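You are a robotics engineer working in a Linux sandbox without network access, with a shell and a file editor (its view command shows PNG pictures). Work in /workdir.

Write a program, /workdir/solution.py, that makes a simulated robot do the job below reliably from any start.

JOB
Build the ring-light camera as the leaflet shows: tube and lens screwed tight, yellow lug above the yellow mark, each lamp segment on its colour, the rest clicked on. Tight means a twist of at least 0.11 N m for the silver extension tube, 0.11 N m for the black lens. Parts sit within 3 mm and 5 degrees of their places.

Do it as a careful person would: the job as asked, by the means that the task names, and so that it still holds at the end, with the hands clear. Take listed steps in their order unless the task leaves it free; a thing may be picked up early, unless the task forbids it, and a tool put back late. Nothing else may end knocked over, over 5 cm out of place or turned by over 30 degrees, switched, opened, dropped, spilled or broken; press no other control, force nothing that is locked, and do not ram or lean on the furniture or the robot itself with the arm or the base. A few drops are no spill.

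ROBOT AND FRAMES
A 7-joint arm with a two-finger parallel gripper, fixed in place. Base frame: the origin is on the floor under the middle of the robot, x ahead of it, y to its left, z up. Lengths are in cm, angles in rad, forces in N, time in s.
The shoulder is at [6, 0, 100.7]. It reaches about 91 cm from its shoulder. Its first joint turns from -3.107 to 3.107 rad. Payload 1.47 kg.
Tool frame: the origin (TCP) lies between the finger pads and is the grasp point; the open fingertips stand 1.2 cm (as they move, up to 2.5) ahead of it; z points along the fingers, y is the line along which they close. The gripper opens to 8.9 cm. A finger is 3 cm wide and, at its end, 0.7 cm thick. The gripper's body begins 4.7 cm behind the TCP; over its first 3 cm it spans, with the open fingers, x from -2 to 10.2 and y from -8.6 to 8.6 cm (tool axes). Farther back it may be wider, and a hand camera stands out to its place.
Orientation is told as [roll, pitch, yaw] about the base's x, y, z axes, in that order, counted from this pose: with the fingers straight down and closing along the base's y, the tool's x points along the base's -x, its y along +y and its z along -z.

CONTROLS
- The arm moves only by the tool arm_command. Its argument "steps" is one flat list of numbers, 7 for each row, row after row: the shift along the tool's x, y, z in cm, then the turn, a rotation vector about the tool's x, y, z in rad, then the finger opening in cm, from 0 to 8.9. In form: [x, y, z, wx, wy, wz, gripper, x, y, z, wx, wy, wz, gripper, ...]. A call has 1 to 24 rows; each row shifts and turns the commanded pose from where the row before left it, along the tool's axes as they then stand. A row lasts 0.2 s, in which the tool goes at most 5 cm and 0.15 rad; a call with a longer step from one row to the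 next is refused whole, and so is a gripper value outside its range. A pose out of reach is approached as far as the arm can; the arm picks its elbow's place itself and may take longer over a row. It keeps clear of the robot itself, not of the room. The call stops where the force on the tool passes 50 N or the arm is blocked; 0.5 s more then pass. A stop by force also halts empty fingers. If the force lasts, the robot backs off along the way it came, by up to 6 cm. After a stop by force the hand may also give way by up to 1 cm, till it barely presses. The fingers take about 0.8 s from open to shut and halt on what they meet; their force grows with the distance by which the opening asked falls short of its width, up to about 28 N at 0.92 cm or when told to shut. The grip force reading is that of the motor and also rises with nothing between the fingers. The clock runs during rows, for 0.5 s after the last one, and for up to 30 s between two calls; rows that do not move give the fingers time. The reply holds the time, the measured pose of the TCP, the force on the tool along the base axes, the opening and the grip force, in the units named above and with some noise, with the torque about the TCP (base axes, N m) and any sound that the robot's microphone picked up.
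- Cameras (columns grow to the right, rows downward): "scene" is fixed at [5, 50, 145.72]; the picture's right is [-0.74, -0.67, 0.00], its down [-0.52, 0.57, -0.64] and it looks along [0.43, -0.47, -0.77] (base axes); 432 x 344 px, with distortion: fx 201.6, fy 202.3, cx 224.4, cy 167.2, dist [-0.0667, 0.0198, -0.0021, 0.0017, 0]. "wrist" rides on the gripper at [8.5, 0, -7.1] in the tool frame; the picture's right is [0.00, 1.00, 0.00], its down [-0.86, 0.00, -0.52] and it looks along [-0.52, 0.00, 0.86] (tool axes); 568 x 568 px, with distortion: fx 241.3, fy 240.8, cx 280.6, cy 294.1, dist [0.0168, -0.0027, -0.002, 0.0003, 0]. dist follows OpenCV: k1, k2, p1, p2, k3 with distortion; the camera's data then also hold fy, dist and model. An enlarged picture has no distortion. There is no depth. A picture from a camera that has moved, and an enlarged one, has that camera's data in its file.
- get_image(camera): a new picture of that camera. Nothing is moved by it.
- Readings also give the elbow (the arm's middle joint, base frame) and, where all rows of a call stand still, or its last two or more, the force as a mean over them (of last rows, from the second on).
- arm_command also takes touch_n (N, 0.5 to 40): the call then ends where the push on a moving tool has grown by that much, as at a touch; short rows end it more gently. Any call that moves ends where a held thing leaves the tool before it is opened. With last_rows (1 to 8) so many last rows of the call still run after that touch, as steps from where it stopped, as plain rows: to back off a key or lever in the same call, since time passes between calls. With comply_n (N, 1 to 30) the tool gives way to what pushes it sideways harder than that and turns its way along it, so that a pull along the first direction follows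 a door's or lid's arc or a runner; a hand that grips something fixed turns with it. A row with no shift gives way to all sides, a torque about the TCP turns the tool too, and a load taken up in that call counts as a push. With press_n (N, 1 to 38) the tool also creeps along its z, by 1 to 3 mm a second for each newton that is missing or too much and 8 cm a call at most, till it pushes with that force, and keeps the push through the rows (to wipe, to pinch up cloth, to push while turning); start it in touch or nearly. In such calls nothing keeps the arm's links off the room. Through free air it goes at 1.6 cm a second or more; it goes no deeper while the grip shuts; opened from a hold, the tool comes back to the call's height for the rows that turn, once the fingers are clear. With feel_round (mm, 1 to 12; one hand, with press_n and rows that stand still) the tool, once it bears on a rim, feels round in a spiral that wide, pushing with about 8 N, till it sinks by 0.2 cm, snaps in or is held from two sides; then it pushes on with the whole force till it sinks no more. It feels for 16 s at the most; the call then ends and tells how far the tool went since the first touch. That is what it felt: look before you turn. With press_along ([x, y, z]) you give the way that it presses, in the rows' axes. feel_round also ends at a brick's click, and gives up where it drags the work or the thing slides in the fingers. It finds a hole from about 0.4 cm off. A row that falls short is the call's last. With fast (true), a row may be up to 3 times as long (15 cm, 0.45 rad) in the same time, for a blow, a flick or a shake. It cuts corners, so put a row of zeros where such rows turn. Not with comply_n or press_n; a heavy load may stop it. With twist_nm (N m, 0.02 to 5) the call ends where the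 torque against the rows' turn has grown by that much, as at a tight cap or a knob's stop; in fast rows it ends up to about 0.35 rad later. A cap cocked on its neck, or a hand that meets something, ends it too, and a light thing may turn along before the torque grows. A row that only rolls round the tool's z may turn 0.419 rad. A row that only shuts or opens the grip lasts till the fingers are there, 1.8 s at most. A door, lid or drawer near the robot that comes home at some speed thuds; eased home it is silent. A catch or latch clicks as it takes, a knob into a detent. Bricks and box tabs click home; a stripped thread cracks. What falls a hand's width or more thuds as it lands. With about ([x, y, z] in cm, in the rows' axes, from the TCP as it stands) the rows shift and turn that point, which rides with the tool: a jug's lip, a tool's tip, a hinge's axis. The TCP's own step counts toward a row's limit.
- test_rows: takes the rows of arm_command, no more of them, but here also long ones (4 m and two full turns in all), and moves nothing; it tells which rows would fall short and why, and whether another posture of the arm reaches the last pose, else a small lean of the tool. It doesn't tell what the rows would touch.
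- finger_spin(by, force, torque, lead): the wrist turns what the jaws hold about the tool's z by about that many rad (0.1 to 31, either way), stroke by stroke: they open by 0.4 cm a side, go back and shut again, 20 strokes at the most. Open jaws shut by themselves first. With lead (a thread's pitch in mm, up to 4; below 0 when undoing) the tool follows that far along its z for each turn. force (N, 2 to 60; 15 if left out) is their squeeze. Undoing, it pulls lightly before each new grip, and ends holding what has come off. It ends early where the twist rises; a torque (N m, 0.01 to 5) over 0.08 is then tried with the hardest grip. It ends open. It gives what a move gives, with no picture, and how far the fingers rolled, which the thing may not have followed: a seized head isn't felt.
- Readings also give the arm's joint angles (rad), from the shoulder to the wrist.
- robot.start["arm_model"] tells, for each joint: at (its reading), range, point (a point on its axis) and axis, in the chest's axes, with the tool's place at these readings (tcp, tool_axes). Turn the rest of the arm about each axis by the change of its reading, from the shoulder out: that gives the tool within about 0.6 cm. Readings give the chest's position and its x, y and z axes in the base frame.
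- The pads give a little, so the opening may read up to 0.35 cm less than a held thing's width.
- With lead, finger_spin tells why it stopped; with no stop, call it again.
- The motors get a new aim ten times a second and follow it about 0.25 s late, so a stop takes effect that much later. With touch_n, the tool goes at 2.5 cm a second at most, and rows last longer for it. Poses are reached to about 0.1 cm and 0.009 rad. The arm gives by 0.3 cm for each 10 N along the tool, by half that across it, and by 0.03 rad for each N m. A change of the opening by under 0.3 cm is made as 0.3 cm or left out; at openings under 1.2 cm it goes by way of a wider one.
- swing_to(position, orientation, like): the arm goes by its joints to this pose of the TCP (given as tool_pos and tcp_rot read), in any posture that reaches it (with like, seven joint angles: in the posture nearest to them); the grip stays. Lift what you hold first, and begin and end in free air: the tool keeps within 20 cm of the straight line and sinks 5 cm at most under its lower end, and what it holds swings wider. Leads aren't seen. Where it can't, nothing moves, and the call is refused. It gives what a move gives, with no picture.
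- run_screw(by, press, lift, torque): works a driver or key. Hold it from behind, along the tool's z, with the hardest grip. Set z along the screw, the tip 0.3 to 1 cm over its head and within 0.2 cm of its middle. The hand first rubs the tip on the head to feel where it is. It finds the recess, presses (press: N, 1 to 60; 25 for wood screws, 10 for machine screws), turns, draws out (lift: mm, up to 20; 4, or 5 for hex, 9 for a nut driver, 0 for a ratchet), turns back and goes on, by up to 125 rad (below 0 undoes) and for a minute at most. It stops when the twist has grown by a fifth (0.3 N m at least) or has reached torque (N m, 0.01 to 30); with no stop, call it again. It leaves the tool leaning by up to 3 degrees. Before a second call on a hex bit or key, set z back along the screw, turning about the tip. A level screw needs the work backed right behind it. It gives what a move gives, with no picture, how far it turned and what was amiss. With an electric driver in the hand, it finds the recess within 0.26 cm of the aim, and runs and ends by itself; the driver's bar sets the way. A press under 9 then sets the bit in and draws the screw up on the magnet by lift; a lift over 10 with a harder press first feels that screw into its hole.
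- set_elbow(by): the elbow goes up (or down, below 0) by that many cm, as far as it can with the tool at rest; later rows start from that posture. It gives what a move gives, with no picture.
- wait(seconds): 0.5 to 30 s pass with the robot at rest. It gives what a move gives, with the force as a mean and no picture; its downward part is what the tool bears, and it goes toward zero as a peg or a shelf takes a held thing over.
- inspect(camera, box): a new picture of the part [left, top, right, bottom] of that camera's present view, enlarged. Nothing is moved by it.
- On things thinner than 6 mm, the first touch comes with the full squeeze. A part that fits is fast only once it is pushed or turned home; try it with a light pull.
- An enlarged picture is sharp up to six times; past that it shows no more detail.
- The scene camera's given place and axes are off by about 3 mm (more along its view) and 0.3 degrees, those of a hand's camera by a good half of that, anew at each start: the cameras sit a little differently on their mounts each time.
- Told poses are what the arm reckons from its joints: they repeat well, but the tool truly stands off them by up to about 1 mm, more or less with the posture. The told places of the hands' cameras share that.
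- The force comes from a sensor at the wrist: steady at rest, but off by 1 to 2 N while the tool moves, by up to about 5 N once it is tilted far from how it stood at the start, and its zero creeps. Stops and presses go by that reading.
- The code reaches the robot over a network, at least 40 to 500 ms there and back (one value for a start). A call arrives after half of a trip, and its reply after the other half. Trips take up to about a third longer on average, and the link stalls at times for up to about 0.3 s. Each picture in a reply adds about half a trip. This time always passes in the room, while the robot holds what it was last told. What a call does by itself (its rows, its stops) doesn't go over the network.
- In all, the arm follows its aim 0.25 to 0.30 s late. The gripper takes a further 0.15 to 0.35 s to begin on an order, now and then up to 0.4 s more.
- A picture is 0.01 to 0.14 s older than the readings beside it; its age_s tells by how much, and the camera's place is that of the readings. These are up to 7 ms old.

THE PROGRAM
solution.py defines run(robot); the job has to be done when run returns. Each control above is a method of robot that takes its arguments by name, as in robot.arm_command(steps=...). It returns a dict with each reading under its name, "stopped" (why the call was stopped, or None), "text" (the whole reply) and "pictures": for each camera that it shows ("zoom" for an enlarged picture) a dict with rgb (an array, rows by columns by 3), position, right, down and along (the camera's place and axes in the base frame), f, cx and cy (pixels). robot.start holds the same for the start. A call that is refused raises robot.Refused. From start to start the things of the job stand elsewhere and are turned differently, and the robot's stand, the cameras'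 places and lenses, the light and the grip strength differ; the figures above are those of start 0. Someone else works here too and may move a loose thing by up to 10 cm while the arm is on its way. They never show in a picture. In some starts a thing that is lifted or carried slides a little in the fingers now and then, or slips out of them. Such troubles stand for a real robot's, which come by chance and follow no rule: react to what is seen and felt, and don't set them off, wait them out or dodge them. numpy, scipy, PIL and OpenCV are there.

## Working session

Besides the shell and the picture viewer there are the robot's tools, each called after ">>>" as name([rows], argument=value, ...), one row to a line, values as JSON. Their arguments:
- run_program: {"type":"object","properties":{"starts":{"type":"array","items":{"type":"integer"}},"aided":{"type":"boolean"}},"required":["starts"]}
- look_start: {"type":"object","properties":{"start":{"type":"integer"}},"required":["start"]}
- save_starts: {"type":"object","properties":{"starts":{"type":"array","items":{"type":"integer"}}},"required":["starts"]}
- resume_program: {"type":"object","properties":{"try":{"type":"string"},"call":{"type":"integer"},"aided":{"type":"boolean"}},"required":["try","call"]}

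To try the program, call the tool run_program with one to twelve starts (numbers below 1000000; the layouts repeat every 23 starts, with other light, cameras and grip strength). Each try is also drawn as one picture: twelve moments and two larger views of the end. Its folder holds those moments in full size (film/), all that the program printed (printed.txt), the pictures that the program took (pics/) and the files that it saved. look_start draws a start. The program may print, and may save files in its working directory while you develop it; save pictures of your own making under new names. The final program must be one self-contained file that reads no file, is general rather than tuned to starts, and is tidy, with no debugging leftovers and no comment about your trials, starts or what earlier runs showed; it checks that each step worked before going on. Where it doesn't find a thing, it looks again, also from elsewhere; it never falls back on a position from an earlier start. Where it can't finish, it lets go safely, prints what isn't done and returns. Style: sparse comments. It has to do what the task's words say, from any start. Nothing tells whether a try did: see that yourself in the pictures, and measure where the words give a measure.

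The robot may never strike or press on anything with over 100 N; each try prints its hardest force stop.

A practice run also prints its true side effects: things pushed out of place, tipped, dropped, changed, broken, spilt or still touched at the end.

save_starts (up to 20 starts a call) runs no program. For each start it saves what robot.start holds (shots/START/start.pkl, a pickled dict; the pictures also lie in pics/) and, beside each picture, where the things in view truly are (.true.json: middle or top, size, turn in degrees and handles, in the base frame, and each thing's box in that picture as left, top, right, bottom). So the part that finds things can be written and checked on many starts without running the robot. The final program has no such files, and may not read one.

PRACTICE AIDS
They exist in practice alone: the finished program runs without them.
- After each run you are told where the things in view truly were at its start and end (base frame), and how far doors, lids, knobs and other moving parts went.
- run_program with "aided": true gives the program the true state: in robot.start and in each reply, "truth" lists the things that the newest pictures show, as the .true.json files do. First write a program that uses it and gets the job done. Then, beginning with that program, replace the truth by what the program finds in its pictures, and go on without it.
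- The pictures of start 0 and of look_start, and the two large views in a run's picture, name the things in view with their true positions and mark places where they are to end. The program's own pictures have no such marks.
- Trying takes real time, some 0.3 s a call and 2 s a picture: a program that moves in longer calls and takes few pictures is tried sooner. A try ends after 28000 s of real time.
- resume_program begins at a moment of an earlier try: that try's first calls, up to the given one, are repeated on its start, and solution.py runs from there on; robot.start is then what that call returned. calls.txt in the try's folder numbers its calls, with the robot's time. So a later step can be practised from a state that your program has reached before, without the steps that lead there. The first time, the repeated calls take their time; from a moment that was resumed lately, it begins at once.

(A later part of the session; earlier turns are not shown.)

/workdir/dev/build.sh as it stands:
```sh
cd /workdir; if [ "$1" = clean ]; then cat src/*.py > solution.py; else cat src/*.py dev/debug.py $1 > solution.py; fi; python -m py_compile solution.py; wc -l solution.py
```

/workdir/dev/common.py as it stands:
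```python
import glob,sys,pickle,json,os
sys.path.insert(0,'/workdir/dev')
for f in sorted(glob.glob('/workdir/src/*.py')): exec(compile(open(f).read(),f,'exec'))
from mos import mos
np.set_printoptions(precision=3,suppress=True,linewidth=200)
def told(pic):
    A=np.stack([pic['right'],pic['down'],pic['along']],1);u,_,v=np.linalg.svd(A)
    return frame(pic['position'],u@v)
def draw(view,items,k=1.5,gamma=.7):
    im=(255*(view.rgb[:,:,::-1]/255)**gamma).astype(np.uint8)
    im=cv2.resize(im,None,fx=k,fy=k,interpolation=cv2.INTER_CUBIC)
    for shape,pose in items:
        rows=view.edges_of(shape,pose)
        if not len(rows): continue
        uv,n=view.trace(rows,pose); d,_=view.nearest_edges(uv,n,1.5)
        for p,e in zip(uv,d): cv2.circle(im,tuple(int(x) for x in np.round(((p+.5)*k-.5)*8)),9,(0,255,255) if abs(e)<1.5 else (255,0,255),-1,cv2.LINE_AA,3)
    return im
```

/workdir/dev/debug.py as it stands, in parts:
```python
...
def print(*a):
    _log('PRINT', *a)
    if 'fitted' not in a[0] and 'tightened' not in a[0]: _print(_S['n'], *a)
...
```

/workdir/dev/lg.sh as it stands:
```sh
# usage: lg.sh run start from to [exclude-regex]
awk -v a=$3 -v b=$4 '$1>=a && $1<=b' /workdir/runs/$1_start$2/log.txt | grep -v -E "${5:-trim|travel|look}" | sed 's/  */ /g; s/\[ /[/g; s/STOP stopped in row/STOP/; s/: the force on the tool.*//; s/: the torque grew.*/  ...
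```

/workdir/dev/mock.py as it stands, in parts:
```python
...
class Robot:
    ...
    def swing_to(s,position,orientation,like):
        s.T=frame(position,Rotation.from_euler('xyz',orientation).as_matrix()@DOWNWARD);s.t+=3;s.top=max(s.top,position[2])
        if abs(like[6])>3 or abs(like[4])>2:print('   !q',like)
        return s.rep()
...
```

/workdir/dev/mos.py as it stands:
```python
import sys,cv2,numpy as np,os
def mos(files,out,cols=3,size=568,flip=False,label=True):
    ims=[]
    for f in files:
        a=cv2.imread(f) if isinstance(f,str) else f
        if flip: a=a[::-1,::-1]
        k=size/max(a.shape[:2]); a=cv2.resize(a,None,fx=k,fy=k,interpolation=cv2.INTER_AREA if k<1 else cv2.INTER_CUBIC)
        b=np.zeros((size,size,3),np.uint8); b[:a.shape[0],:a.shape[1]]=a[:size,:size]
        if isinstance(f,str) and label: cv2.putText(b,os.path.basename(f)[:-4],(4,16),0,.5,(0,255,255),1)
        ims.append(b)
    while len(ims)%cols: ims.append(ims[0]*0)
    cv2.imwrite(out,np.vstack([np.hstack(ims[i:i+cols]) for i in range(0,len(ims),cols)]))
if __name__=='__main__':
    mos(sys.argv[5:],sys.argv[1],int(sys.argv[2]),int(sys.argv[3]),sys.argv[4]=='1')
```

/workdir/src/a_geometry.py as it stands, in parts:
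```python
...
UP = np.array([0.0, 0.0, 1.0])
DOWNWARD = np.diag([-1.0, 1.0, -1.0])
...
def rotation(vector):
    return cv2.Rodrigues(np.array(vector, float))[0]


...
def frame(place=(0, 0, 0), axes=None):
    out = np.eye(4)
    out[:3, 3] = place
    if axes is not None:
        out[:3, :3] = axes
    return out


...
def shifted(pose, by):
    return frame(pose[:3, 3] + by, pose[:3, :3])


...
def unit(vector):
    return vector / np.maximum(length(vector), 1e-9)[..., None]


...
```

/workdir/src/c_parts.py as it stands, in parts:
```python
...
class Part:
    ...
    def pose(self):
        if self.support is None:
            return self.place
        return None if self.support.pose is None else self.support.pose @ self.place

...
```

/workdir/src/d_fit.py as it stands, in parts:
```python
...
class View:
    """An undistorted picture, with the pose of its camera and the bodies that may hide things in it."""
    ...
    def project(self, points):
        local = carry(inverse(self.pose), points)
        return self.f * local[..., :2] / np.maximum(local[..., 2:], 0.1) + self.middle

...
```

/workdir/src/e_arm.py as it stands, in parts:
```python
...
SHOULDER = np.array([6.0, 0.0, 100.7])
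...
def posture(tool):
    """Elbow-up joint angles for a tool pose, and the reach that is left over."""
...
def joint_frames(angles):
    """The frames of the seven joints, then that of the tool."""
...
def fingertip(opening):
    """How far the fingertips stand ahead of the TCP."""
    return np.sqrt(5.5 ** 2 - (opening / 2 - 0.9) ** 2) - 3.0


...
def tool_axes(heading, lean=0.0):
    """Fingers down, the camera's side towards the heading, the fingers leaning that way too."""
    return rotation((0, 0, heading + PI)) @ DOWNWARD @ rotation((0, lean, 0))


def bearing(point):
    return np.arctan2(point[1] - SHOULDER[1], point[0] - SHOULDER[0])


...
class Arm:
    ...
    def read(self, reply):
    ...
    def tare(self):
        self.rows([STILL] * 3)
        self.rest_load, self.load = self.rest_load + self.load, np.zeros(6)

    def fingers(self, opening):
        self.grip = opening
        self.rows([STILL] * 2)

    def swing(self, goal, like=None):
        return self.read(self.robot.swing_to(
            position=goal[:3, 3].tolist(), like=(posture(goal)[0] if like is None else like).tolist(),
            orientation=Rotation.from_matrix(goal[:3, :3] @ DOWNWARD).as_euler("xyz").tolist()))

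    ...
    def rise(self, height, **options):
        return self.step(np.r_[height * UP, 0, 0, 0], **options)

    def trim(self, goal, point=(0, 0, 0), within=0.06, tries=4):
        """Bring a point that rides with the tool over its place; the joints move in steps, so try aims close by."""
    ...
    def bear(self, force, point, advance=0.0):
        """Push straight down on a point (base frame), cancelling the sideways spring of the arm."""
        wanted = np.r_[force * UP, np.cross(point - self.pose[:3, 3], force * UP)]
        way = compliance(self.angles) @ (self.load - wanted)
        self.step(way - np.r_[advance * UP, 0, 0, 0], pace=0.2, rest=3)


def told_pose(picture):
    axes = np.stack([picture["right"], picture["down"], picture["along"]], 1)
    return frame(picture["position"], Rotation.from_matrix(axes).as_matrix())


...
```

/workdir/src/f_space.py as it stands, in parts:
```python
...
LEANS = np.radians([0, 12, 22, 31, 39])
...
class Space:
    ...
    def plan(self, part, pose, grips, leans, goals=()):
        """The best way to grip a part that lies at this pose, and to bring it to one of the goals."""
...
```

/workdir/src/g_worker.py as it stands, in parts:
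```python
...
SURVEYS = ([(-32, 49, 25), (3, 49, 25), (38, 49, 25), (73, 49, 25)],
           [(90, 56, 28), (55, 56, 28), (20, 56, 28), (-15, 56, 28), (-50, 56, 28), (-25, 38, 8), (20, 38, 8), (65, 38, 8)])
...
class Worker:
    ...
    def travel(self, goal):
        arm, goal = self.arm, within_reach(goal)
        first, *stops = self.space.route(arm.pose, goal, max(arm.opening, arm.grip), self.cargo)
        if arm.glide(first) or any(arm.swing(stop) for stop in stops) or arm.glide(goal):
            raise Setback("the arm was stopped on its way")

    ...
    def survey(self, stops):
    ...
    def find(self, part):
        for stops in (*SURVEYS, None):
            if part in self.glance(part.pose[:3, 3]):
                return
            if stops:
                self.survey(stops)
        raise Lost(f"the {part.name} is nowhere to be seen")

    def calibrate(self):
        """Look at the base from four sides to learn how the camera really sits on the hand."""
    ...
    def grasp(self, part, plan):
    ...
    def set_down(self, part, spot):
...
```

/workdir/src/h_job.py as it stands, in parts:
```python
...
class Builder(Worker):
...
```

View /tmp/a.png

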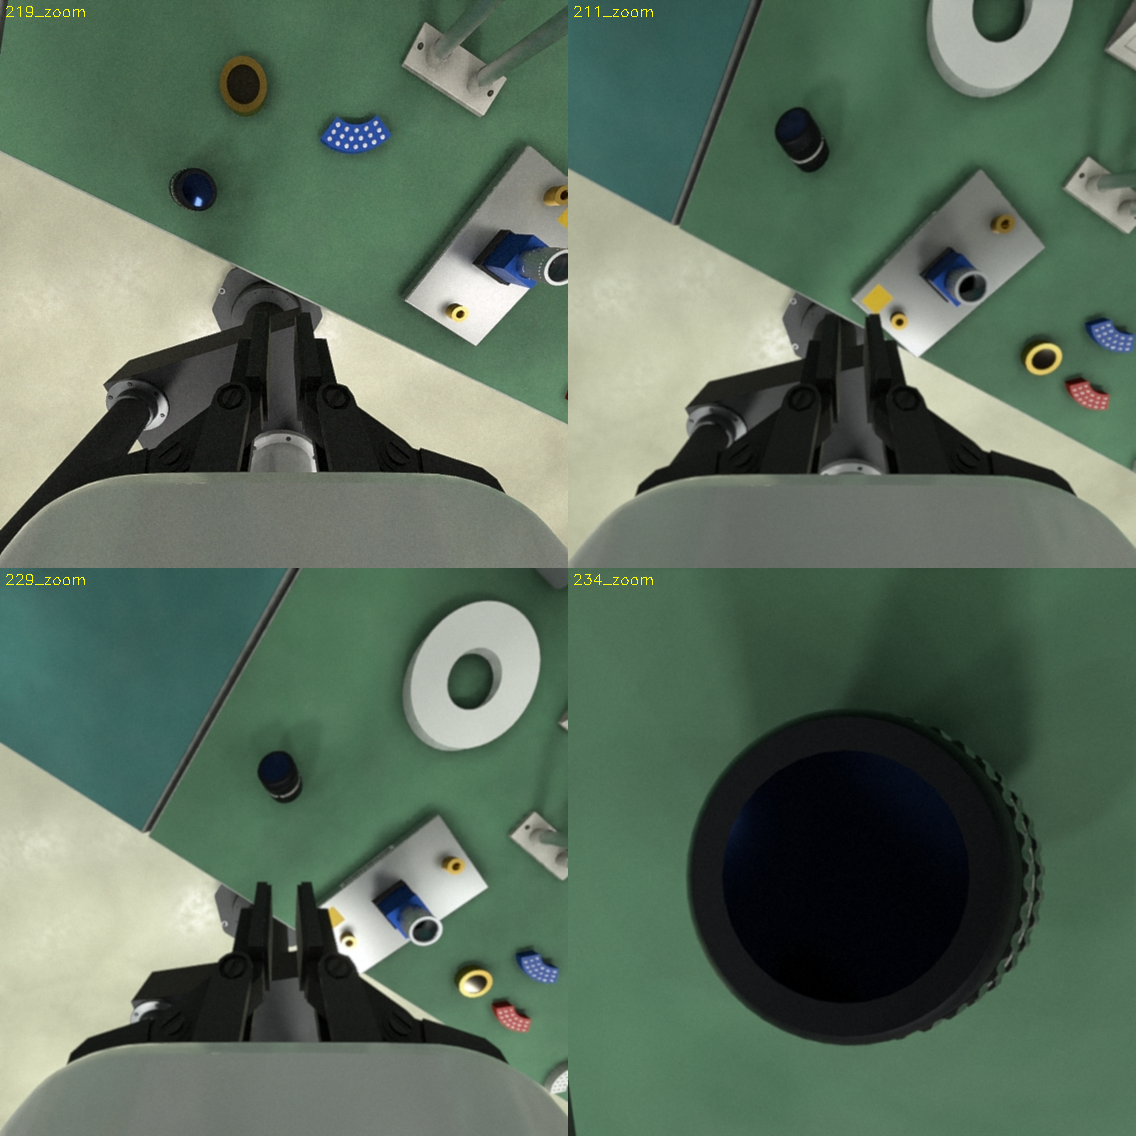

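```bash
cd /workdir && cat dev/x1.py; sh dev/lg.sh 034 68 318 368 | cut -c1-150; for s in 60 63 64 65 67 69 71; do grep -h PRINT runs/034_start$s/log.txt | grep -v -E "fitted|tightened|built" | sed "s/^/$s /"; done; python - <<'E'
import pickle,glob
s=pickle.load(open(sorted(glob.glob('/workdir/shots/*/start.pkl'))[0],'rb'))
print([ (j['range']) for j in s['arm_model']['joints']] if 'joints' in s['arm_model'] else s['arm_model'])
E
```

```text
def run(robot):
    a=Arm(robot);P=a.pose[:3,3].copy();G=a.pose.copy()
    def s(t):_print(t,((a.pose[:3,3]-P)*100).round().astype(int).tolist(),a.load.round().astype(int).tolist(),a.snaps,a.pops)
    a.grip=4.9;a.tare();a.fingers(4);a.fingers(0);s('grip')
    for f in (10,22,0,-4):a.bear(f,P);s(f'b{f}')
    for up in (0.2,0.5,1.5):
        n=a.snaps
        a.rise(up,pace=.15,touch_n=8);s('up')
        a.trim(shifted(G,(a.pose[2,3]-P[2])*UP),within=.03)
        a.rise(-2,pace=.15,touch_n=2.5);s('touch')
        for f in (10,17,22,25,0,0):a.bear(f,P);s(f'b{f}')
        if a.snaps>n:break
    a.fingers(5);s('open')
318 screw.roll.swing [58.59 36.75 86.2 ] W [0 0 0 2 3 1] op 3.88 q7 -1.77 
319 screw.roll.swing [58.6 36.77 86.19] W [0 0 0 2 0 1] op 3.88 q7 -1.36 
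320 screw.roll.swing [58.62 36.76 86.19] W [0 0 2 -6 6 1] op 3.88 q7 -0.96 
321 screw.roll.swing [58.63 36.76 86.18] W [0 1 1 2 -2 0] op 3.88 q7 -0.56 
322 screw.roll.swing [58.64 36.75 86.18] W [1 1 0 -7 5 0] op 3.88 q7 -0.17 
323 screw.roll.swing [58.67 36.78 86.16] W [0 0 0 -6 3 3] op 3.88 q7 0.23 
324 screw.roll.swing [58.67 36.77 86.16] W [0 0 2 -9 3 1] op 3.88 q7 0.62 
325 screw.roll.swing [58.67 36.76 86.15] W [0 0 0 -7 -2 3] op 3.88 q7 1.02 
326 screw.roll.swing [58.66 36.75 86.15] W [0 -2 0 -1 8 2] op 3.88 q7 1.41 
327 screw.roll.swing [58.65 36.74 86.14] W [0 -1 2 -5 2 1] op 3.88 q7 1.80 
328 screw.roll.swing [58.63 36.73 86.14] W [0 0 0 -4 -1 0] op 3.88 q7 2.19 
329 screw.fingers [58.63 36.73 86.13] W [0 0 0 -3 4 1] op 4.92 q7 2.19 
330 screw.roll.swing [58.57 36.71 86.1 ] W [0 0 0 -4 2 0] op 4.92 q7 -2.58 
331 screw.tare [58.57 36.71 86.1 ] W [0 0 0 -6 1 0] op 4.92 q7 -2.58 
332 screw.fingers [58.57 36.71 86.09] W [0 0 0 -5 2 0] op 4.0 q7 -2.59 
333 screw.fingers [58.56 36.74 86.11] W [0 0 0 3 1 0] op 3.88 q7 -2.59 
334 screw.roll.swing [58.56 36.76 86.1 ] W [0 0 0 1 1 1] op 3.88 q7 -2.19 
335 screw.roll.swing [58.57 36.76 86.1 ] W [0 2 0 10 0 2] op 3.88 q7 -1.78 
336 screw.roll.swing [58.59 36.81 86.09] W [-1 0 0 0 -3 1] op 3.88 q7 -1.37 
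337 screw.roll.swing [58.6 36.82 86.08] W [0 0 2 2 4 1] op 3.88 q7 -0.97 
338 screw.roll.swing [58.62 36.81 86.08] W [0 0 1 3 -4 1] op 3.88 q7 -0.57 
339 screw.roll.swing [58.64 36.8 86.08] W [0 0 0 4 1 2] op 3.88 q7 -0.17 
340 screw.roll.swing [58.68 36.78 86.05] W [-1 0 2 2 3 1] op 3.88 q7 0.23 
341 screw.roll.swing [58.63 36.72 86.08] W [2 1 0 7 0 2] op 3.88 q7 0.62 HEARD pop 
342 screw.roll.swing [58.64 36.78 86.06] W [1 0 0 2 -3 1] op 3.88 q7 1.02 
343 screw.roll.swing [58.67 36.74 86.04] W [0 -1 2 1 4 0] op 3.88 q7 1.41 
344 screw.roll.swing [58.65 36.7 86.03] W [0 0 0 4 -2 1] op 3.88 q7 1.80 
345 screw.roll.swing [58.64 36.7 86.02] W [0 0 0 3 -3 0] op 3.88 q7 2.20 
346 screw.fingers [58.64 36.7 86.02] W [0 0 0 2 -3 0] op 4.92 q7 2.20 
347 screw.roll.swing [58.68 36.71 86.05] W [0 0 0 0 0 1] op 4.92 q7 -2.58 
348 screw.tare [58.65 36.73 86.05] W [0 0 0 0 -4 0] op 4.92 q7 -2.58 
349 screw.fingers [58.66 36.73 86.05] W [0 0 0 0 3 0] op 4.0 q7 -2.58 
350 screw.fingers [58.66 36.74 86.06] W [0 0 1 -2 5 0] op 3.88 q7 -2.58 
351 screw.roll.swing [58.65 36.74 86.05] W [0 0 2 -2 5 1] op 3.88 q7 -2.19 
352 screw.roll.swing [58.65 36.73 86.05] W [0 0 0 3 7 1] op 3.88 q7 -1.78 
353 screw.roll.swing [58.67 36.72 86.04] W [1 0 0 -3 6 1] op 3.88 q7 -1.37 
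354 screw.roll.swing [58.67 36.72 86.04] W [0 0 2 -2 9 1] op 3.88 q7 -0.97 
355 screw.roll.swing [58.67 36.72 86.03] W [0 0 0 -1 4 1] op 3.88 q7 -0.58 
356 screw.roll.swing [58.68 36.74 86.03] W [-1 -1 0 4 18 1] op 3.88 q7 -0.18 
357 screw.roll.swing [58.66 36.73 86.02] W [-1 0 2 -1 6 1] op 3.88 q7 0.22 
358 screw.roll.swing [58.65 36.73 86.02] W [0 0 1 6 5 1] op 3.88 q7 0.61 
359 screw.roll.swing [58.65 36.74 86.01] W [0 0 0 -4 4 1] op 3.88 q7 1.01 
360 screw.roll.swing [58.65 36.75 86.01] W [0 0 2 2 12 1] op 3.88 q7 1.40 
361 screw.roll.swing [58.65 36.75 86. ] W [1 0 0 4 4 17] op 3.88 q7 1.79 
362 screw.tighten.fingers [58.66 36.75 86.01] W [0 0 0 2 3 4] op 3.88 q7 1.79 
363 screw.tighten [58.67 36.8 86.01] W [0 0 0 2 5 20] op 3.88 q7 1.81 
364 screw.tighten.bear [58.67 36.8 86.01] W [0 0 0 1 4 20] op 3.88 q7 1.81 
365 screw.fingers [58.67 36.79 86.01] W [0 0 0 1 6 1] op 4.88 q7 1.81 
365 PRINT lens: tightened to 0.19 N m
366 screw.withdraw.rise [58.65 36.75 88.03] W [0 0 0 1 3 -1] op 4.88 q7 1.81 
367 screw.withdraw.glide [58.7 36.71 91.26] W [0 0 0 3 3 0] op 4.88 q7 1.81 
64  735 1099.5 PRINT fitting the green lamp segment: it doesn't go into its seat
69  588  787.0 PRINT fitting the diffuser: it slipped out of the fingers
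{'at': [-0.83252, -0.19268, 0.42377, 2.08445, 0.0836, 1.23412, 2.69863], 'range': [[-3.05433, 3.05433], [-2.02458, 2.05949], [-3.05433, 3.05433], [-0.05236, 3.15905], [-3.05433, 3.05433], [-1.65806, 3.10669], [-3.05433, 3.05433]], 'point': [[6.0, 0.0, 0.0], [6.0, 0.0, 0.0], [2.22, 4.15, 28.76], [6.98, 2.13, 29.67], [38.77, -12.25, 25.66], [38.77, -12.25, 25.66], [45.63, -15.51, 15.96]], 'axis': [[0.0, 0.0, 1.0], [0.7396, 0.673, 0.0], [-0.1289, 0.1417, 0.9815], [0.4026, 0.912, -0.0788], [0.8527, -0.4049, -0.3301], [0.429, 0.9033, 0.0], [0.0001, -0.0001, -1.0]], 'slides': [False, False, False, False, False, False, False], 'tcp': [45.63, -15.51, 0.98], 'tool_axes': [[-1.0, 0.0004, -0.0001], [0.0004, 1.0, -0.0001], [0.0001, -0.0001, -1.0]]}
```

```bash
cd /workdir && grep -E "FIT (measure BASE|sight)" runs/034_start68/log.txt | tail -5
```

```text
 145  224.8 FIT measure BASE [58.65 36.82 73.99] -45.3 d [ 0.05  0.05 -0.01] [-0.   0.   0.1] q 0.90 0.2s
 171  256.5 FIT sight CAMERA [58.61 36.83 75.9 ] 44.9 d [-0.02  0.04  0.11] [0.1 0.2 0.2] q 0.93 0.1s
 188  277.6 FIT measure BASE [58.64 36.84 74.  ] -45.3 d [ 0.08  0.13 -0.  ] [-0.  0. -0.] q 0.91 0.2s
 271  397.3 FIT sight TUBE [58.65 36.77 79.91] 44.7 d [-0.05 -0.05  0.11] [ 0.1  0.1 -0. ] q 0.82 1.2s
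 289  423.3 FIT measure BASE [58.61 36.84 73.98] -45.3 d [ 0.05 -0.04 -0.02] [-0.  0. -0.] q 0.89 0.1s
```

```bash
cd /workdir && cat > dev/x1.py <<'E'
def run(robot):
    a=Arm(robot);P=np.array([58.64,36.78,79.4])
    def s(t):_print(t,((a.pose[:3,3]-P)*100).round().astype(int).tolist(),a.load.round().astype(int).tolist(),a.snaps,a.pops,a.opening)
    a.grip=4.9;a.tare();a.fingers(4.3)
    T=frame(P+fingertip(4.3)*UP,tool_axes(0.0))
    a.swing(shifted(T,9*UP));a.trim(shifted(T,7.6*UP),within=.03);a.tare();s('over')
    _print(a.rise(-8,pace=.35,touch_n=2.5),fingertip(4.3));s('touch')
    for f in (8,15,21,25,28,0):
        if a.snaps==0 or f==0:a.bear(f,P);s(f'b{f}')
    robot.get_image(camera='wrist')
    a.rise(8,pace=.5)
E
sh dev/build.sh dev/x1.py
```

```text
1420 solution.py
```

>>> resume_program(try="runs/034_start68", call=367)

```text
start 68: the program ran to its end; ended at 568 s after 14 calls; force stops 0; side effects: none; picture: runs/036_start68/film.png
truly, at the start (base frame, cm): camera base middle [63.9, 39.6, 75.4], turned -46.0 degrees; ring housing middle [89.4, 16.7, 74.6], turned -137.0 degrees; white lamp segment middle [57.5, 4.2, 74.5], turned -130.0 degrees; blue lamp segment middle [51.9, 34.0, 74.5], turned 22.0 degrees; red lamp segment middle [75.3, 1.6, 74.5], turned 135.0 degrees; green lamp segment middle [68.4, 16.4, 74.5], turned 55.0 degrees; blue camera middle [54.9, 53.9, 76.2], turned -69.0 degrees; silver extension tube middle [58.7, 29.5, 75.2], turned -19.0 degrees; black lens middle [41.0, 41.8, 76.3], turned -4.0 degrees; brass-rimmed filter middle [31.8, 38.1, 74.6], turned 131.0 degrees; pillar middle [43.9, 51.7, 80.9], turned -45.0 degrees; pillar middle [47.4, 48.2, 80.9], turned -45.0 degrees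; white diffuser ring middle [32.4, 61.7, 74.8], turned -105.0 degrees
truly, at the end (base frame, cm): camera base middle [58.7, 36.8, 75.4], turned -46.0 degrees; ring housing middle [89.4, 16.7, 74.6], turned -137.0 degrees; white lamp segment middle [57.5, 4.2, 74.5], turned -130.0 degrees; blue lamp segment middle [49.5, 29.5, 74.5], turned 22.0 degrees; green lamp segment middle [68.4, 16.4, 74.5], turned 55.0 degrees; blue camera middle [58.7, 36.7, 78.0], turned -136.0 degrees; silver extension tube middle [58.7, 36.7, 81.0], turned -29.0 degrees; black lens middle [58.7, 36.7, 84.1], turned 43.0 degrees; brass-rimmed filter middle [31.8, 38.1, 74.6], turned 131.0 degrees; pillar middle [43.9, 51.7, 80.9], turned -45.0 degrees; pillar middle [47.4, 48.2, 80.9], turned -45.0 degrees; white diffuser ring middle [32.4, 61.7, 74.8], turned -105.0 degrees; leaflet middle [71.4, 61.9, 87.3], turned -43.0 degrees
over [1, -2, 992] [0, 0, 0, 0, 0, 0] 0 0 4.28
stopped in row 23: the force on the tool changed by as much as was asked; the commanded pose now lies on the row's line, as far along as the tool got 2.3560713214071374
touch [4, 3, 246] [-1, 0, 1, 3, 0, 2] 0 0 4.28
b8 [5, 4, 245] [0, 1, 6, -3, 14, 0] 0 0 4.28
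b15 [6, 5, 244] [0, 0, 14, -3, -7, 1] 0 0 4.32
b21 [5, 5, 243] [-1, 0, 20, -12, 3, 0] 0 0 4.32
b25 [6, 5, 243] [1, 0, 23, 4, -1, 1] 0 0 4.36
b28 [5, 5, 243] [1, 0, 27, -2, 8, 2] 0 0 4.36
b0 [6, 5, 245] [0, 0, 5, 2, 2, 1] 0 0 4.28
```

```bash
cd /workdir && cat runs/035_start68/printed.txt; grep -l "HEARD.*pop" runs/*/log.txt; grep -h "HEARD.*pop" runs/03[0-4]*/log.txt | cut -c1-150 | head -20
```

```text
grip [0, 1, 1] [0, 0, 0, 4, 1, 0] 0 0
b10 [-1, 0, 0] [0, 1, 9, 6, 6, 0] 0 0
b22 [0, -1, 0] [0, 0, 19, -2, -9, 1] 0 0
b0 [1, 1, 0] [-2, -1, 5, 2, 5, 1] 0 0
b-4 [2, 1, 15] [-1, -1, -2, -8, 5, 3] 0 0
up [6, 4, 29] [-2, -2, -3, -22, 13, 5] 0 0
touch [0, -2, 15] [0, 0, 0, -5, -1, 1] 0 0
b10 [0, 2, 13] [0, 0, 8, -1, 2, 1] 0 0
b17 [-2, 1, 11] [0, -1, 16, -1, -1, 2] 0 0
b22 [-2, 0, -6] [0, 0, 20, -7, 4, 2] 0 0
b25 [-1, 1, -7] [0, 0, 24, -1, -3, 1] 0 0
b0 [1, 3, -5] [0, 1, 3, 12, -11, 0] 0 0
b0 [0, 2, -5] [0, 0, 1, 5, -9, 0] 0 0
up [1, 1, 28] [0, 1, -2, -2, -2, 1] 0 0
touch [6, 3, 9] [0, -1, 0, 5, 2, 2] 0 0
b10 [-3, -2, 7] [0, 0, 9, 0, -1, 0] 0 0
b17 [-2, -6, 6] [0, 1, 15, 9, -7, 2] 0 0
b22 [-1, -2, -8] [1, 1, 20, -7, 7, 3] 0 0
b25 [0, -2, -9] [0, 1, 24, 2, -5, 1] 0 0
b0 [-1, -1, -8] [0, 0, 5, 4, 0, 2] 0 0
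b0 [2, 5, -5] [0, -2, 1, -2, -6, 0] 0 0
up [-2, 9, 153] [0, 0, -2, 8, -6, 0] 0 0
touch [3, 3, 69] [0, 0, -2, 1, 0, 0] 0 0
b10 [-7, -2, 7] [2, 2, 1, 21, -23, 7] 0 0
b17 [-7, -7, 4] [0, 1, 14, 10, -4, 3] 0 0
b22 [-2, -3, -10] [1, 1, 20, 4, -4, 3] 0 0
b25 [-2, -4, -11] [0, 1, 24, 3, 5, 1] 0 0
b0 [0, -3, -10] [-1, 0, 5, -1, -5, 1] 0 0
b0 [-5, -4, -8] [1, 0, 0, 5, -21, 4] 0 0
open [-4, -2, -19] [0, 0, 1, -1, -6, 1] 0 0
runs/025_start46/log.txt
runs/025_start48/log.txt
runs/025_start49/log.txt
runs/025_start52/log.txt
runs/025_start53/log.txt
runs/025_start55/log.txt
runs/025_start57/log.txt
runs/026_start48/log.txt
runs/027_start48/log.txt
runs/028_start46/log.txt
runs/032_start48/log.txt
runs/032_start55/log.txt
runs/034_start62/log.txt
runs/034_start68/log.txt
runs/034_start69/log.txt
  90  141.5    fit.offer.rise [57.19 35.85 84.79] W [ 1  0  0 -3  7 -1] op 3.28 q7 -0.05 HEARD pop 
 276  408.4    screw.roll.swing [57.08 35.84 86.29] W [ 1 -1  0  2 -3  1] op 3.86 q7 0.24 HEARD pop 
 278  411.0    screw.roll.swing [57.03 35.84 86.31] W [ 1 -1  0  0  0  1] op 3.86 q7 1.05 HEARD pop 
  97  143.9    offer.sink.rise [56.27 19.98 83.34] W [ -1   0   1   3 -11   1] op 3.19 q7 0.04 HEARD pop STOP stopped in row 5: the force on the tool 
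 216  351.7    offer.sink.rise [58.41 13.86 86.29] W [ 0  0  0 -2  0  1] op 3.84 q7 -0.25 HEARD pop STOP stopped in row 6: the force on the tool chang
 227  369.8    screw.roll.swing [58.45 13.85 86.26] W [ 0  0  0 -1  4  0] op 3.88 q7 -0.21 HEARD pop 
 421  710.7    push_top.press.bear [62.8   9.66 82.95] W [ 2  0 27 68 87 -4] op 0.0 q7 -0.87 HEARD pop 
 302  443.3    screw.roll.swing [58.61 36.79 86.24] W [  1   0   1  -1 -18  -2] op 3.88 q7 -1.34 HEARD pop 
 304  445.8    screw.roll.swing [58.65 36.8  86.23] W [ 0  0  2  0 -1 -1] op 3.88 q7 -0.54 HEARD pop 
 341  502.4    screw.roll.swing [58.63 36.72 86.08] W [2 1 0 7 0 2] op 3.88 q7 0.62 HEARD pop 
 132  189.3    screw.roll.swing [56.65 19.26 83.22] W [ 0  0  0  8 -7  2] op 3.26 q7 1.00 HEARD pop 
```

```bash
cd /workdir && cat runs/033_start46/printed.txt | head -30; grep -h -E "HEARD.*(pop|snap)" runs/034_start68/log.txt runs/034_start69/log.txt runs/032_start48/log.txt runs/032_start55/log.txt | cut -c1-120 | sed 's/  */ /g' ; cat > dev/x1.py <<'E'
def run(robot):
    a=Arm(robot);P=np.array([58.64,36.78,79.4])
    def s(t):_print(t,((a.pose[:3,3]-P)*100).round().astype(int).tolist(),a.load.round().astype(int).tolist(),a.snaps,a.pops,a.opening)
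    a.grip=4.9;a.tare();a.fingers(4.3)
    T=frame(P+fingertip(4.3)*UP,tool_axes(0.0))
    a.swing(shifted(T,9*UP));a.trim(shifted(T,7.6*UP),within=.03);a.tare();s('over')
    a.rise(-6.6,pace=.35,touch_n=2.5);a.fingers(0);s('grip')
    a.rise(.4,pace=.1,touch_n=6);s('up')
    a.fingers(4.3);s('open')
    _print(a.rise(-2,pace=.15,touch_n=2.5),fingertip(4.3));s('touch')
    for f in (8,15,21,25,28,32,0):
        if a.snaps==0 or f==0:a.bear(f,P);s(f'b{f}')
    a.rise(8,pace=.5)
E
sh dev/build.sh dev/x1.py
```

```text
sw0 [0, 0, 0] [2, 0, 0, 0, 0, 0, 0] [-0.0, -0.1, -0.0] [0, 1, 0] 0
sw1 [0, 0, 0] [0, 0, 0, 0, 0, 0, 0] [-0.1, -0.2, -0.0] [0, 0, 0] 0
sw2 [0, 0, 0] [0, 0, 0, 0, 0, 0, 0] [-0.0, -0.1, -0.0] [0, 1, 1] 0
sw3 [1, 15, -1] [4, 0, 2, 0, 0, 0, 3] [-0.2, -0.1, -0.2] [1, -3, 0] 0
sw4 [1, 14, -1] [4, 0, 2, 0, 0, 0, 3] [-0.2, -0.1, -0.0] [0, -2, 0] 0
sw5 [1, 14, -1] [4, 0, 2, 0, 0, 0, 3] [-0.2, 0.0, -0.2] [-1, -2, 0] 0
sw6 [1, 14, -1] [4, 0, 2, 0, 0, 0, 3] [0.0, -0.2, -0.1] [3, 1, 0] 0
sw7 [1, 14, -1] [4, 0, 2, 0, 0, 0, 3] [-0.1, -0.0, -0.3] [-1, -2, 0] 0
sw8 [-6, 21, -2] [4, -2, 2, 1, 0, -2, 5] [-0.2, -0.3, -0.3] [4, 0, 1] 0
sw9 [-6, 21, -3] [4, -2, 2, 1, 0, -2, 5] [0.0, -0.4, -0.1] [6, 1, 1] 0
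sw10 [2, 27, -2] [5, 2, 2, -2, 0, 0, 5] [-0.3, -0.4, -0.2] [5, -3, 0] 0
sw9 [1, 26, -1] [5, 2, 2, -2, 0, 0, 5] [-0.3, -0.4, -0.1] [6, -2, 1] 0
sw8 [-6, 21, 0] [4, -2, 2, 1, 0, -2, 5] [-0.3, -0.3, -0.3] [3, -2, 0] 0
sw7 [-6, 21, -1] [4, -2, 2, 1, 0, -2, 5] [-0.2, -0.2, -0.1] [4, -1, 0] 0
sw6 [0, 13, -4] [2, 2, 2, 0, 0, 0, 1] [-0.3, -0.4, 0.2] [5, -2, 0] 0
sw5 [0, 14, -3] [2, 0, 2, 0, 0, 0, 3] [-0.1, -0.3, 0.2] [2, -1, 1] 0
sw4 [0, 14, -3] [2, 2, 2, 0, 0, 0, 3] [-0.2, -0.4, 0.2] [5, -1, 1] 0
sw3 [0, 14, -3] [2, 2, 2, 0, 0, 0, 3] [-0.3, -0.4, 0.1] [5, -2, 1] 0
grip [1, -4, 2] [0, 0, 0, 0, 0, 0, 0] [-0.4, -0.3, 0.2] [5, 0, 0] 0
bear12 [-1, -4, -1] [0, 0, 2, 1, 2, -3, -2] [-0.7, 0.2, 12.0] [3, -2, 0] 0
side [-1, -4, -1] [0, 0, 2, 3, 2, -3, -2] [-0.7, 0.2, 12.0] [3, -1, -1] 0
side [-1, -4, -1] [0, 0, 0, 3, 0, -3, 0] [-0.6, -1.2, 12.0] [0, -2, 2] 0
side [-1, -4, -1] [0, 0, 0, 3, 0, -3, 0] [-0.6, -1.1, 12.0] [1, -4, 1] 0
side [-1, -4, -1] [0, 0, 0, 3, 0, -5, 0] [-0.6, -1.1, 12.0] [3, -3, 2] 0
side [-1, -3, -1] [2, 0, 0, 1, 0, -3, 3] [-0.7, -2.5, 12.0] [-2, -2, 5] 0
side [-1, -3, -1] [2, 0, 0, 1, 0, -3, 3] [-0.8, -2.7, 12.1] [-2, -2, 5] 0
side [-1, -3, -1] [2, 0, 0, 1, 0, -3, 3] [-0.8, -2.7, 12.1] [-1, -2, 3] 0
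back [-1, -3, -1] [0, 0, 0, 3, 0, -3, 1] [-0.7, -1.3, 12.0] [0, -4, 1] 0
bear0 [-1, -4, 0] [0, -2, 2, 3, 0, -3, 0] [0.1, -0.4, 0.4] [6, -4, 0] 0
side [-1, -4, 0] [0, -2, 2, 3, 0, -3, 0] [-0.2, -0.4, 0.1] [5, -4, 1] 0
 167 252.0 push_top.press.bear [58.65 36.85 82.8 ] W [ 0 0 18 2 -1 0] op 2.4 q7 -0.16 HEARD snap 
 302 443.3 screw.roll.swing [58.61 36.79 86.24] W [ 1 0 1 -1 -18 -2] op 3.88 q7 -1.34 HEARD pop 
 303 444.5 screw.roll.swing [58.65 36.79 86.23] W [ 0 0 0 2 -10 -3] op 3.88 q7 -0.94 HEARD snap 
 304 445.8 screw.roll.swing [58.65 36.8 86.23] W [ 0 0 2 0 -1 -1] op 3.88 q7 -0.54 HEARD pop 
 305 447.0 screw.roll.swing [58.66 36.79 86.23] W [ 1 0 1 4 -6 0] op 3.88 q7 -0.14 HEARD snap 
 341 502.4 screw.roll.swing [58.63 36.72 86.08] W [2 1 0 7 0 2] op 3.88 q7 0.62 HEARD pop 
 71 110.5 push_top.press.bear [56.73 19.31 82.57] W [ 1 1 17 5 -3 -1] op 2.4 q7 -0.60 HEARD snap 
 132 189.3 screw.roll.swing [56.65 19.26 83.22] W [ 0 0 0 8 -7 2] op 3.26 q7 1.00 HEARD pop 
 136 194.6 fit.screw.fingers [56.69 19.26 83.17] W [ 0 0 1 2 -3 0] op 4.32 q7 2.19 HEARD snap 
 317 448.4 push_top.press.bear [56.75 19.3 89.25] W [ 1 0 18 6 -5 1] op 3.46 q7 -0.07 HEARD snap 
 352 493.1 place.press.bear [63.08 14.77 85.43] W [ 4 1 17 -4 3 0] op 1.6 q7 0.34 HEARD snap 
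 383 535.9 place.press.bear [50.38 23.72 85.39] W [ 0 1 19 2 4 -1] op 1.6 q7 0.58 HEARD snap 
 634 850.5 push_top.press.bear [56.76 19.31 90.25] W [ 3 0 22 0 4 2] op 7.39 q7 0.47 HEARD snap 
 61 103.0 push_home.press.bear [57.05 35.84 82.73] W [ 0 1 18 0 1 -1] op 2.42 q7 -0.04 HEARD snap 
 90 141.5 fit.offer.rise [57.19 35.85 84.79] W [ 1 0 0 -3 7 -1] op 3.28 q7 -0.05 HEARD pop 
 91 142.4 offer.travel.glide [57.09 35.8 86.23] W [0 0 0 0 0 0] op 3.28 q7 -0.05 HEARD snap 
 276 408.4 screw.roll.swing [57.08 35.84 86.29] W [ 1 -1 0 2 -3 1] op 3.86 q7 0.24 HEARD pop 
 277 409.7 screw.roll.swing [57.06 35.84 86.31] W [ 5 -2 0 4 -15 -1] op 3.86 q7 0.65 HEARD snap 
 278 411.0 screw.roll.swing [57.03 35.84 86.31] W [ 1 -1 0 0 0 1] op 3.86 q7 1.05 HEARD pop 
 68 110.5 push_home.press.bear [56.16 20.08 82.72] W [ 0 0 18 4 2 -1] op 2.41 q7 -0.48 HEARD snap 
 97 143.9 offer.sink.rise [56.27 19.98 83.34] W [ -1 0 1 3 -11 1] op 3.19 q7 0.04 HEARD pop STOP stopped in
 98 145.6 fit.release.fingers [56.27 19.98 83.34] W [ -1 0 0 0 -10 1] op 4.41 q7 0.04 HEARD snap 
 337 483.1 push_home.press.bear [56.19 20.06 89.42] W [ 1 0 19 -3 -4 0] op 3.48 q7 0.03 HEARD snap 
1422 solution.py
```

>>> resume_program(try="runs/034_start68", call=367)

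```text
start 68: the program ran to its end; ended at 571 s after 16 calls; force stops 0; side effects: none; picture: runs/037_start68/film.png
truly, at the start (base frame, cm): camera base middle [63.9, 39.6, 75.4], turned -46.0 degrees; ring housing middle [89.4, 16.7, 74.6], turned -137.0 degrees; white lamp segment middle [57.5, 4.2, 74.5], turned -130.0 degrees; blue lamp segment middle [51.9, 34.0, 74.5], turned 22.0 degrees; red lamp segment middle [75.3, 1.6, 74.5], turned 135.0 degrees; green lamp segment middle [68.4, 16.4, 74.5], turned 55.0 degrees; blue camera middle [54.9, 53.9, 76.2], turned -69.0 degrees; silver extension tube middle [58.7, 29.5, 75.2], turned -19.0 degrees; black lens middle [41.0, 41.8, 76.3], turned -4.0 degrees; brass-rimmed filter middle [31.8, 38.1, 74.6], turned 131.0 degrees; pillar middle [43.9, 51.7, 80.9], turned -45.0 degrees; pillar middle [47.4, 48.2, 80.9], turned -45.0 degrees; white diffuser ring middle [32.4, 61.7, 74.8], turned -105.0 degrees
truly, at the end (base frame, cm): camera base middle [58.7, 36.8, 75.4], turned -46.0 degrees; ring housing middle [89.4, 16.7, 74.6], turned -137.0 degrees; white lamp segment middle [57.5, 4.2, 74.5], turned -130.0 degrees; blue lamp segment middle [49.5, 29.5, 74.5], turned 22.0 degrees; green lamp segment middle [68.4, 16.4, 74.5], turned 55.0 degrees; blue camera middle [58.7, 36.8, 78.0], turned -136.0 degrees; silver extension tube middle [58.7, 36.8, 81.0], turned -29.0 degrees; black lens middle [58.7, 36.8, 84.1], turned 43.0 degrees; brass-rimmed filter middle [31.8, 38.1, 74.6], turned 131.0 degrees; pillar middle [43.9, 51.7, 80.9], turned -45.0 degrees; pillar middle [47.4, 48.2, 80.9], turned -45.0 degrees; white diffuser ring middle [32.4, 61.7, 74.8], turned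 -105.0 degrees; leaflet middle [71.4, 61.9, 87.3], turned -43.0 degrees
over [1, 1, 993] [0, 0, 0, 0, 0, 0] 0 0 4.28
grip [3, 0, 327] [0, -1, 0, 2, 4, 1] 0 0 3.8
up [6, 0, 338] [-1, -1, 1, -1, -1, 0] 0 0 3.8
open [4, 1, 336] [0, 0, 0, 1, -4, -1] 0 0 4.32
stopped in row 7: the force on the tool changed by as much as was asked; the commanded pose now lies on the row's line, as far along as the tool got 2.3560713214071374
touch [2, 1, 259] [0, 0, 0, 3, 8, 0] 0 0 4.32
b8 [1, 2, 257] [0, 0, 8, 0, -1, 0] 0 0 4.32
b15 [3, 2, 255] [-1, 0, 14, -4, 2, 1] 0 0 4.32
b21 [1, 1, 246] [0, 0, 19, 4, -6, -1] 1 0 4.36
b0 [-3, -2, 248] [2, 2, 3, -15, 6, 0] 1 0 4.28
```

```bash
cd /workdir && cat > dev/x1.py <<'E'
def run(robot):
    b=Builder(robot);a=b.arm;k=b.kit
    a.rise(SHOULDER[2]+6-a.pose[2,3]);b.survey(SURVEYS[0]);b.calibrate()
    pic=robot.start['pictures']['scene'];C=told_pose(pic);out=[]
    for part in (k.filter,k.segments['white'],k.tube,k.lens,k.camera):
        b.find(part);spot=part.pose
        b.grasp(part,b.space.plan(part,part.pose,[g for g in part.rest.grips if g.fits],LEANS));a.rise(2.5,pace=.7)
        home=frame((30,22,108),tool_axes(bearing((30,22))));b.travel(home)
        z=-C[:3,2];y=unit(np.cross(z,UP));T=frame(C[:3,3]+30*C[:3,2],np.stack([np.cross(y,z),y,z],1))@frame(axes=rotation((0,.3,0)))
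        a.read(robot.swing_to(position=T[:3,3].tolist(),orientation=Rotation.from_matrix(T[:3,:3]@DOWNWARD).as_euler('xyz').tolist()))
        uv=View(pic,C).project(part.pose[:3,3]).astype(int)
        p=robot.inspect(camera='scene',box=[int(v) for v in (*(uv-35),*(uv+35))])['pictures']['zoom'];out.append((part.name,p,part.pose))
        pickle.dump(out,open('under.pkl','wb'))
        a.swing(home);b.set_down(part,spot)
E
sh dev/build.sh dev/x1.py
```

```text
1423 solution.py
```

>>> run_program(starts=[46])

```text
start 46: the program crashed; ended at 86 s after 45 calls; force stops 0; side effects: rc filter is still touched; picture: runs/038_start46/film.png
truly, at the start (base frame, cm): camera base middle [56.8, 19.3, 75.4], turned -35.0 degrees; ring housing middle [80.1, 7.4, 74.6], turned -48.0 degrees; white lamp segment middle [46.9, 10.8, 74.5], turned -107.0 degrees; blue lamp segment middle [63.9, -4.2, 74.5], turned -7.0 degrees; red lamp segment middle [80.0, -11.5, 74.5], turned -140.0 degrees; green lamp segment middle [73.9, -2.3, 74.5], turned 41.0 degrees; blue camera middle [29.5, 33.2, 76.2], turned 69.0 degrees; silver extension tube middle [24.4, 50.7, 75.2], turned 24.0 degrees; black lens middle [37.8, 29.9, 76.3], turned 2.0 degrees; brass-rimmed filter middle [31.6, 25.7, 74.6], turned -41.0 degrees; pillar middle [43.9, 37.6, 80.9], turned -45.0 degrees; pillar middle [47.4, 34.0, 80.9], turned -45.0 degrees; white diffuser ring middle [52.4, 52.9, 74.8], turned 88.0 degrees
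truly, at the end (base frame, cm): camera base middle [56.8, 19.3, 75.4], turned -35.0 degrees; ring housing middle [80.1, 7.4, 74.6], turned -48.0 degrees; white lamp segment middle [46.9, 10.8, 74.5], turned -107.0 degrees; blue lamp segment middle [63.9, -4.2, 74.5], turned -7.0 degrees; red lamp segment middle [80.0, -11.5, 74.5], turned -140.0 degrees; green lamp segment middle [73.9, -2.3, 74.5], turned 41.0 degrees; blue camera middle [29.5, 33.2, 76.2], turned 69.0 degrees; silver extension tube middle [24.4, 50.7, 75.2], turned 24.0 degrees; black lens middle [37.8, 29.9, 76.3], turned 2.0 degrees; brass-rimmed filter middle [30.0, 22.0, 106.0], turned -58.0 degrees; pillar middle [43.9, 37.6, 80.9], turned -45.0 degrees; pillar middle [47.4, 34.0, 80.9], turned -45.0 degrees; white diffuser ring middle [52.4, 52.9, 74.8], turned 88.0 degrees
Traceback (most recent call last):
  File "solution.py", line 1419, in run
    a.read(robot.swing_to(position=T[:3,3].tolist(),orientation=Rotation.from_matrix(T[:3,:3]@DOWNWARD).as_euler('xyz').tolist()))
           ~~~~~~~~~~~~~~^^^^^^^^^^^^^^^^^^^^^^^^^^^^^^^^^^^^^^^^^^^^^^^^^^^^^^^^^^^^^^^^^^^^^^^^^^^^^^^^^^^^^^^^^^^^^^^^^^^^^^^^
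Refused: it found no way there; nothing moved
```

```bash
cd /workdir && python - <<'E'
s=open('dev/x1.py').read()
i=s.index("        z=-C");j=s.index("        uv=View")
s=s[:i]+"""        M=frame((42,22,117),tool_axes(1.7,.7));T=frame((38,27,126),tool_axes(2.1,1.55))
        a.swing(M);a.swing(T)
"""+s[j:]
s=s.replace("a.swing(home);","a.swing(M);a.swing(home);").replace("(30,22,108)","(45,15,106)").replace("uv-35","uv-30").replace("uv+35","uv+30")
open('dev/x1.py','w').write(s)
E
sh dev/build.sh dev/x1.py; cd dev; python - <<'E'
from common import *
for T in (frame((42,22,117),tool_axes(1.7,.7)),frame((38,27,126),tool_axes(2.1,1.55))):
    q,s=posture(T);print(q,s,np.abs(joint_frames(q)[-1]-T).max())
for r in (35,45,55,65):
  for lean in (-40,45,60):
    row=[]
    for h in range(0,181,30):
        T=frame((6+r,0,76),tool_axes(np.radians(h),np.radians(lean)));q,s=posture(T)
        row.append('%5.1f %4.1f %4.1f s%3.0f e%.1f'%(q[4],q[5],q[6],s,np.abs(joint_frames(q)[-1]-T).max()))
    print(r,lean,' |'.join(row))
E
```

```text
1423 solution.py
[ 0.168 -0.302  0.     1.936  0.702  1.498 -1.559] 18.064993705084532 0.12676754567485915
[ 0.054 -0.072  0.     1.912  1.413  2.021 -1.859] 17.533104177035845 0.15619506306657627
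35 -40   0.0  1.3  0.0 s 20 e0.0 | -0.2  1.2 -0.2 s 21 e0.0 | -0.5  1.1 -0.4 s 26 e0.1 | -0.9  0.9 -0.5 s 32 e0.3 | -1.4  0.7 -0.6 s 38 e0.9 | -2.2  0.5 -0.5 s 41 e0.9 | -3.1  0.4 -0.0 s 40 e0.0
35 45  -3.1  0.5  3.1 s 42 e0.0 |  2.2  0.6 -2.8 s 42 e0.6 |  1.5  0.8 -2.6 s 38 e0.7 |  0.9  1.0 -2.7 s 31 e0.3 |  0.5  1.2 -2.8 s 24 e0.1 |  0.3  1.4 -2.9 s 19 e0.0 |  0.0  1.4 -3.1 s 18 e0.0
35 60  -3.1  1.0  3.1 s 47 e0.0 |  2.2  1.0 -3.0 s 43 e0.2 |  1.5  1.1 -2.9 s 36 e0.5 |  0.9  1.2 -2.8 s 27 e0.2 |  0.6  1.5 -2.8 s 19 e0.1 |  0.3  1.6 -2.9 s 14 e0.0 |  0.0  1.7 -3.1 s 12 e0.0
45 -40   0.0  1.5  0.0 s 10 e0.0 | -0.3  1.4 -0.3 s 12 e0.0 | -0.5  1.2 -0.5 s 16 e0.1 | -0.9  1.0 -0.7 s 23 e0.2 | -1.4  0.7 -0.8 s 29 e0.8 | -2.2  0.4 -0.7 s 32 e1.5 | -3.1  0.3 -0.0 s 30 e0.0
45 45  -3.1  0.4  3.1 s 32 e0.0 |  2.2  0.5 -2.6 s 33 e0.9 |  1.4  0.8 -2.5 s 29 e0.8 |  0.9  1.0 -2.5 s 22 e0.2 |  0.5  1.3 -2.7 s 15 e0.1 |  0.3  1.6 -2.9 s 10 e0.0 |  0.0  1.6 -3.1 s  8 e0.0
45 60  -3.1  0.9  3.1 s 37 e0.0 |  2.3  0.9 -2.9 s 35 e0.4 |  1.5  1.0 -2.7 s 28 e0.5 |  1.0  1.3 -2.6 s 19 e0.2 |  0.6  1.6 -2.7 s 11 e0.1 |  0.3  1.9 -2.8 s  4 e0.1 |  0.0  2.1 -3.1 s  2 e0.0
55 -40   0.0  2.0  0.0 s -0 e0.2 | -0.3  1.8 -0.4 s  2 e0.0 | -0.5  1.4 -0.6 s  7 e0.1 | -0.8  1.1 -0.8 s 14 e0.1 | -1.2  0.7 -1.0 s 21 e0.6 | -2.0  0.4 -1.1 s 24 e2.5 | -3.1  0.1 -0.0 s 20 e0.0
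55 45  -3.1  0.2  3.1 s 22 e0.0 |  2.1  0.5 -2.3 s 24 e1.5 |  1.3  0.8 -2.3 s 21 e0.6 |  0.9  1.1 -2.4 s 13 e0.1 |  0.5  1.5 -2.5 s  6 e0.1 |  0.3  2.0 -2.7 s -0 e0.1 |  0.0  2.1 -3.1 s -2 e2.2
55 60  -3.1  0.7  3.1 s 27 e0.0 |  2.3  0.8 -2.7 s 26 e0.4 |  1.5  1.0 -2.5 s 20 e0.5 |  1.0  1.4 -2.5 s 11 e0.2 |  0.7  1.9 -2.5 s  2 e0.1 |  0.4  2.2 -2.7 s -5 e5.2 |  0.0  2.3 -3.1 s -8 e7.9
65 -40   0.0  2.0  0.0 s-10 e10.2 | -0.3  2.0 -0.4 s -8 e8.1 | -0.5  1.8 -0.8 s -3 e2.5 | -0.7  1.2 -1.0 s  5 e0.1 | -1.1  0.8 -1.2 s 12 e0.4 | -1.7  0.3 -1.5 s 17 e3.0 | -3.1  0.3 -3.1 s 20 e11.6
65 45   3.1  0.0  3.1 s 12 e0.0 |  1.9  0.4 -1.9 s 17 e2.3 |  1.2  0.8 -2.1 s 12 e0.4 |  0.8  1.3 -2.2 s  4 e0.1 |  0.6  1.8 -2.3 s -4 e3.8 |  0.3  2.0 -2.7 s-10 e9.9 |  0.0  2.1 -3.1 s-12 e12.2
65 60  -3.1  0.5  3.1 s 17 e0.0 |  2.2  0.7 -2.5 s 17 e0.6 |  1.4  1.0 -2.3 s 12 e0.4 |  1.0  1.5 -2.2 s  2 e0.1 |  0.7  2.0 -2.3 s -8 e7.4 |  0.4  2.2 -2.7 s-15 e14.9 |  0.0  2.3 -3.1 s-18 e17.9
```

>>> run_program(starts=[46], aided=true)

```text
start 46: the program ran to its end; ended at 258 s after 156 calls; force stops 0; side effects: none; picture: runs/039_start46/film.png
truly, at the start (base frame, cm): camera base middle [56.8, 19.3, 75.4], turned -35.0 degrees; ring housing middle [80.1, 7.4, 74.6], turned -48.0 degrees; white lamp segment middle [46.9, 10.8, 74.5], turned -107.0 degrees; blue lamp segment middle [63.9, -4.2, 74.5], turned -7.0 degrees; red lamp segment middle [80.0, -11.5, 74.5], turned -140.0 degrees; green lamp segment middle [73.9, -2.3, 74.5], turned 41.0 degrees; blue camera middle [29.5, 33.2, 76.2], turned 69.0 degrees; silver extension tube middle [24.4, 50.7, 75.2], turned 24.0 degrees; black lens middle [37.8, 29.9, 76.3], turned 2.0 degrees; brass-rimmed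 filter middle [31.6, 25.7, 74.6], turned -41.0 degrees; pillar middle [43.9, 37.6, 80.9], turned -45.0 degrees; pillar middle [47.4, 34.0, 80.9], turned -45.0 degrees; white diffuser ring middle [52.4, 52.9, 74.8], turned 88.0 degrees
truly, at the end (base frame, cm): camera base middle [56.8, 19.3, 75.4], turned -35.0 degrees; ring housing middle [80.1, 7.4, 74.6], turned -48.0 degrees; white lamp segment middle [46.9, 10.9, 74.5], turned -107.0 degrees; blue lamp segment middle [63.9, -4.2, 74.5], turned -7.0 degrees; red lamp segment middle [80.0, -11.5, 74.5], turned -140.0 degrees; green lamp segment middle [73.9, -2.3, 74.5], turned 41.0 degrees; blue camera middle [29.5, 33.3, 76.2], turned 70.0 degrees; silver extension tube middle [24.3, 50.7, 75.2], turned 23.0 degrees; black lens middle [37.8, 30.0, 76.3], turned 2.0 degrees; brass-rimmed filter middle [31.5, 25.8, 74.6], turned -41.0 degrees; pillar middle [43.9, 37.6, 80.9], turned -45.0 degrees; pillar middle [47.4, 34.0, 80.9], turned -45.0 degrees; white diffuser ring middle [52.4, 52.9, 74.8], turned 88.0 degrees
```

```bash
cd /workdir/dev && python - <<'E'
from common import *
U=pickle.load(open('../runs/039_start46/under.pkl','rb'))
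mos([(255*(p['rgb'][...,::-1]/255)**.7).astype(np.uint8) for n,p,_ in U],'/tmp/a.png',3,450)
E
```

```text
(no output)
```

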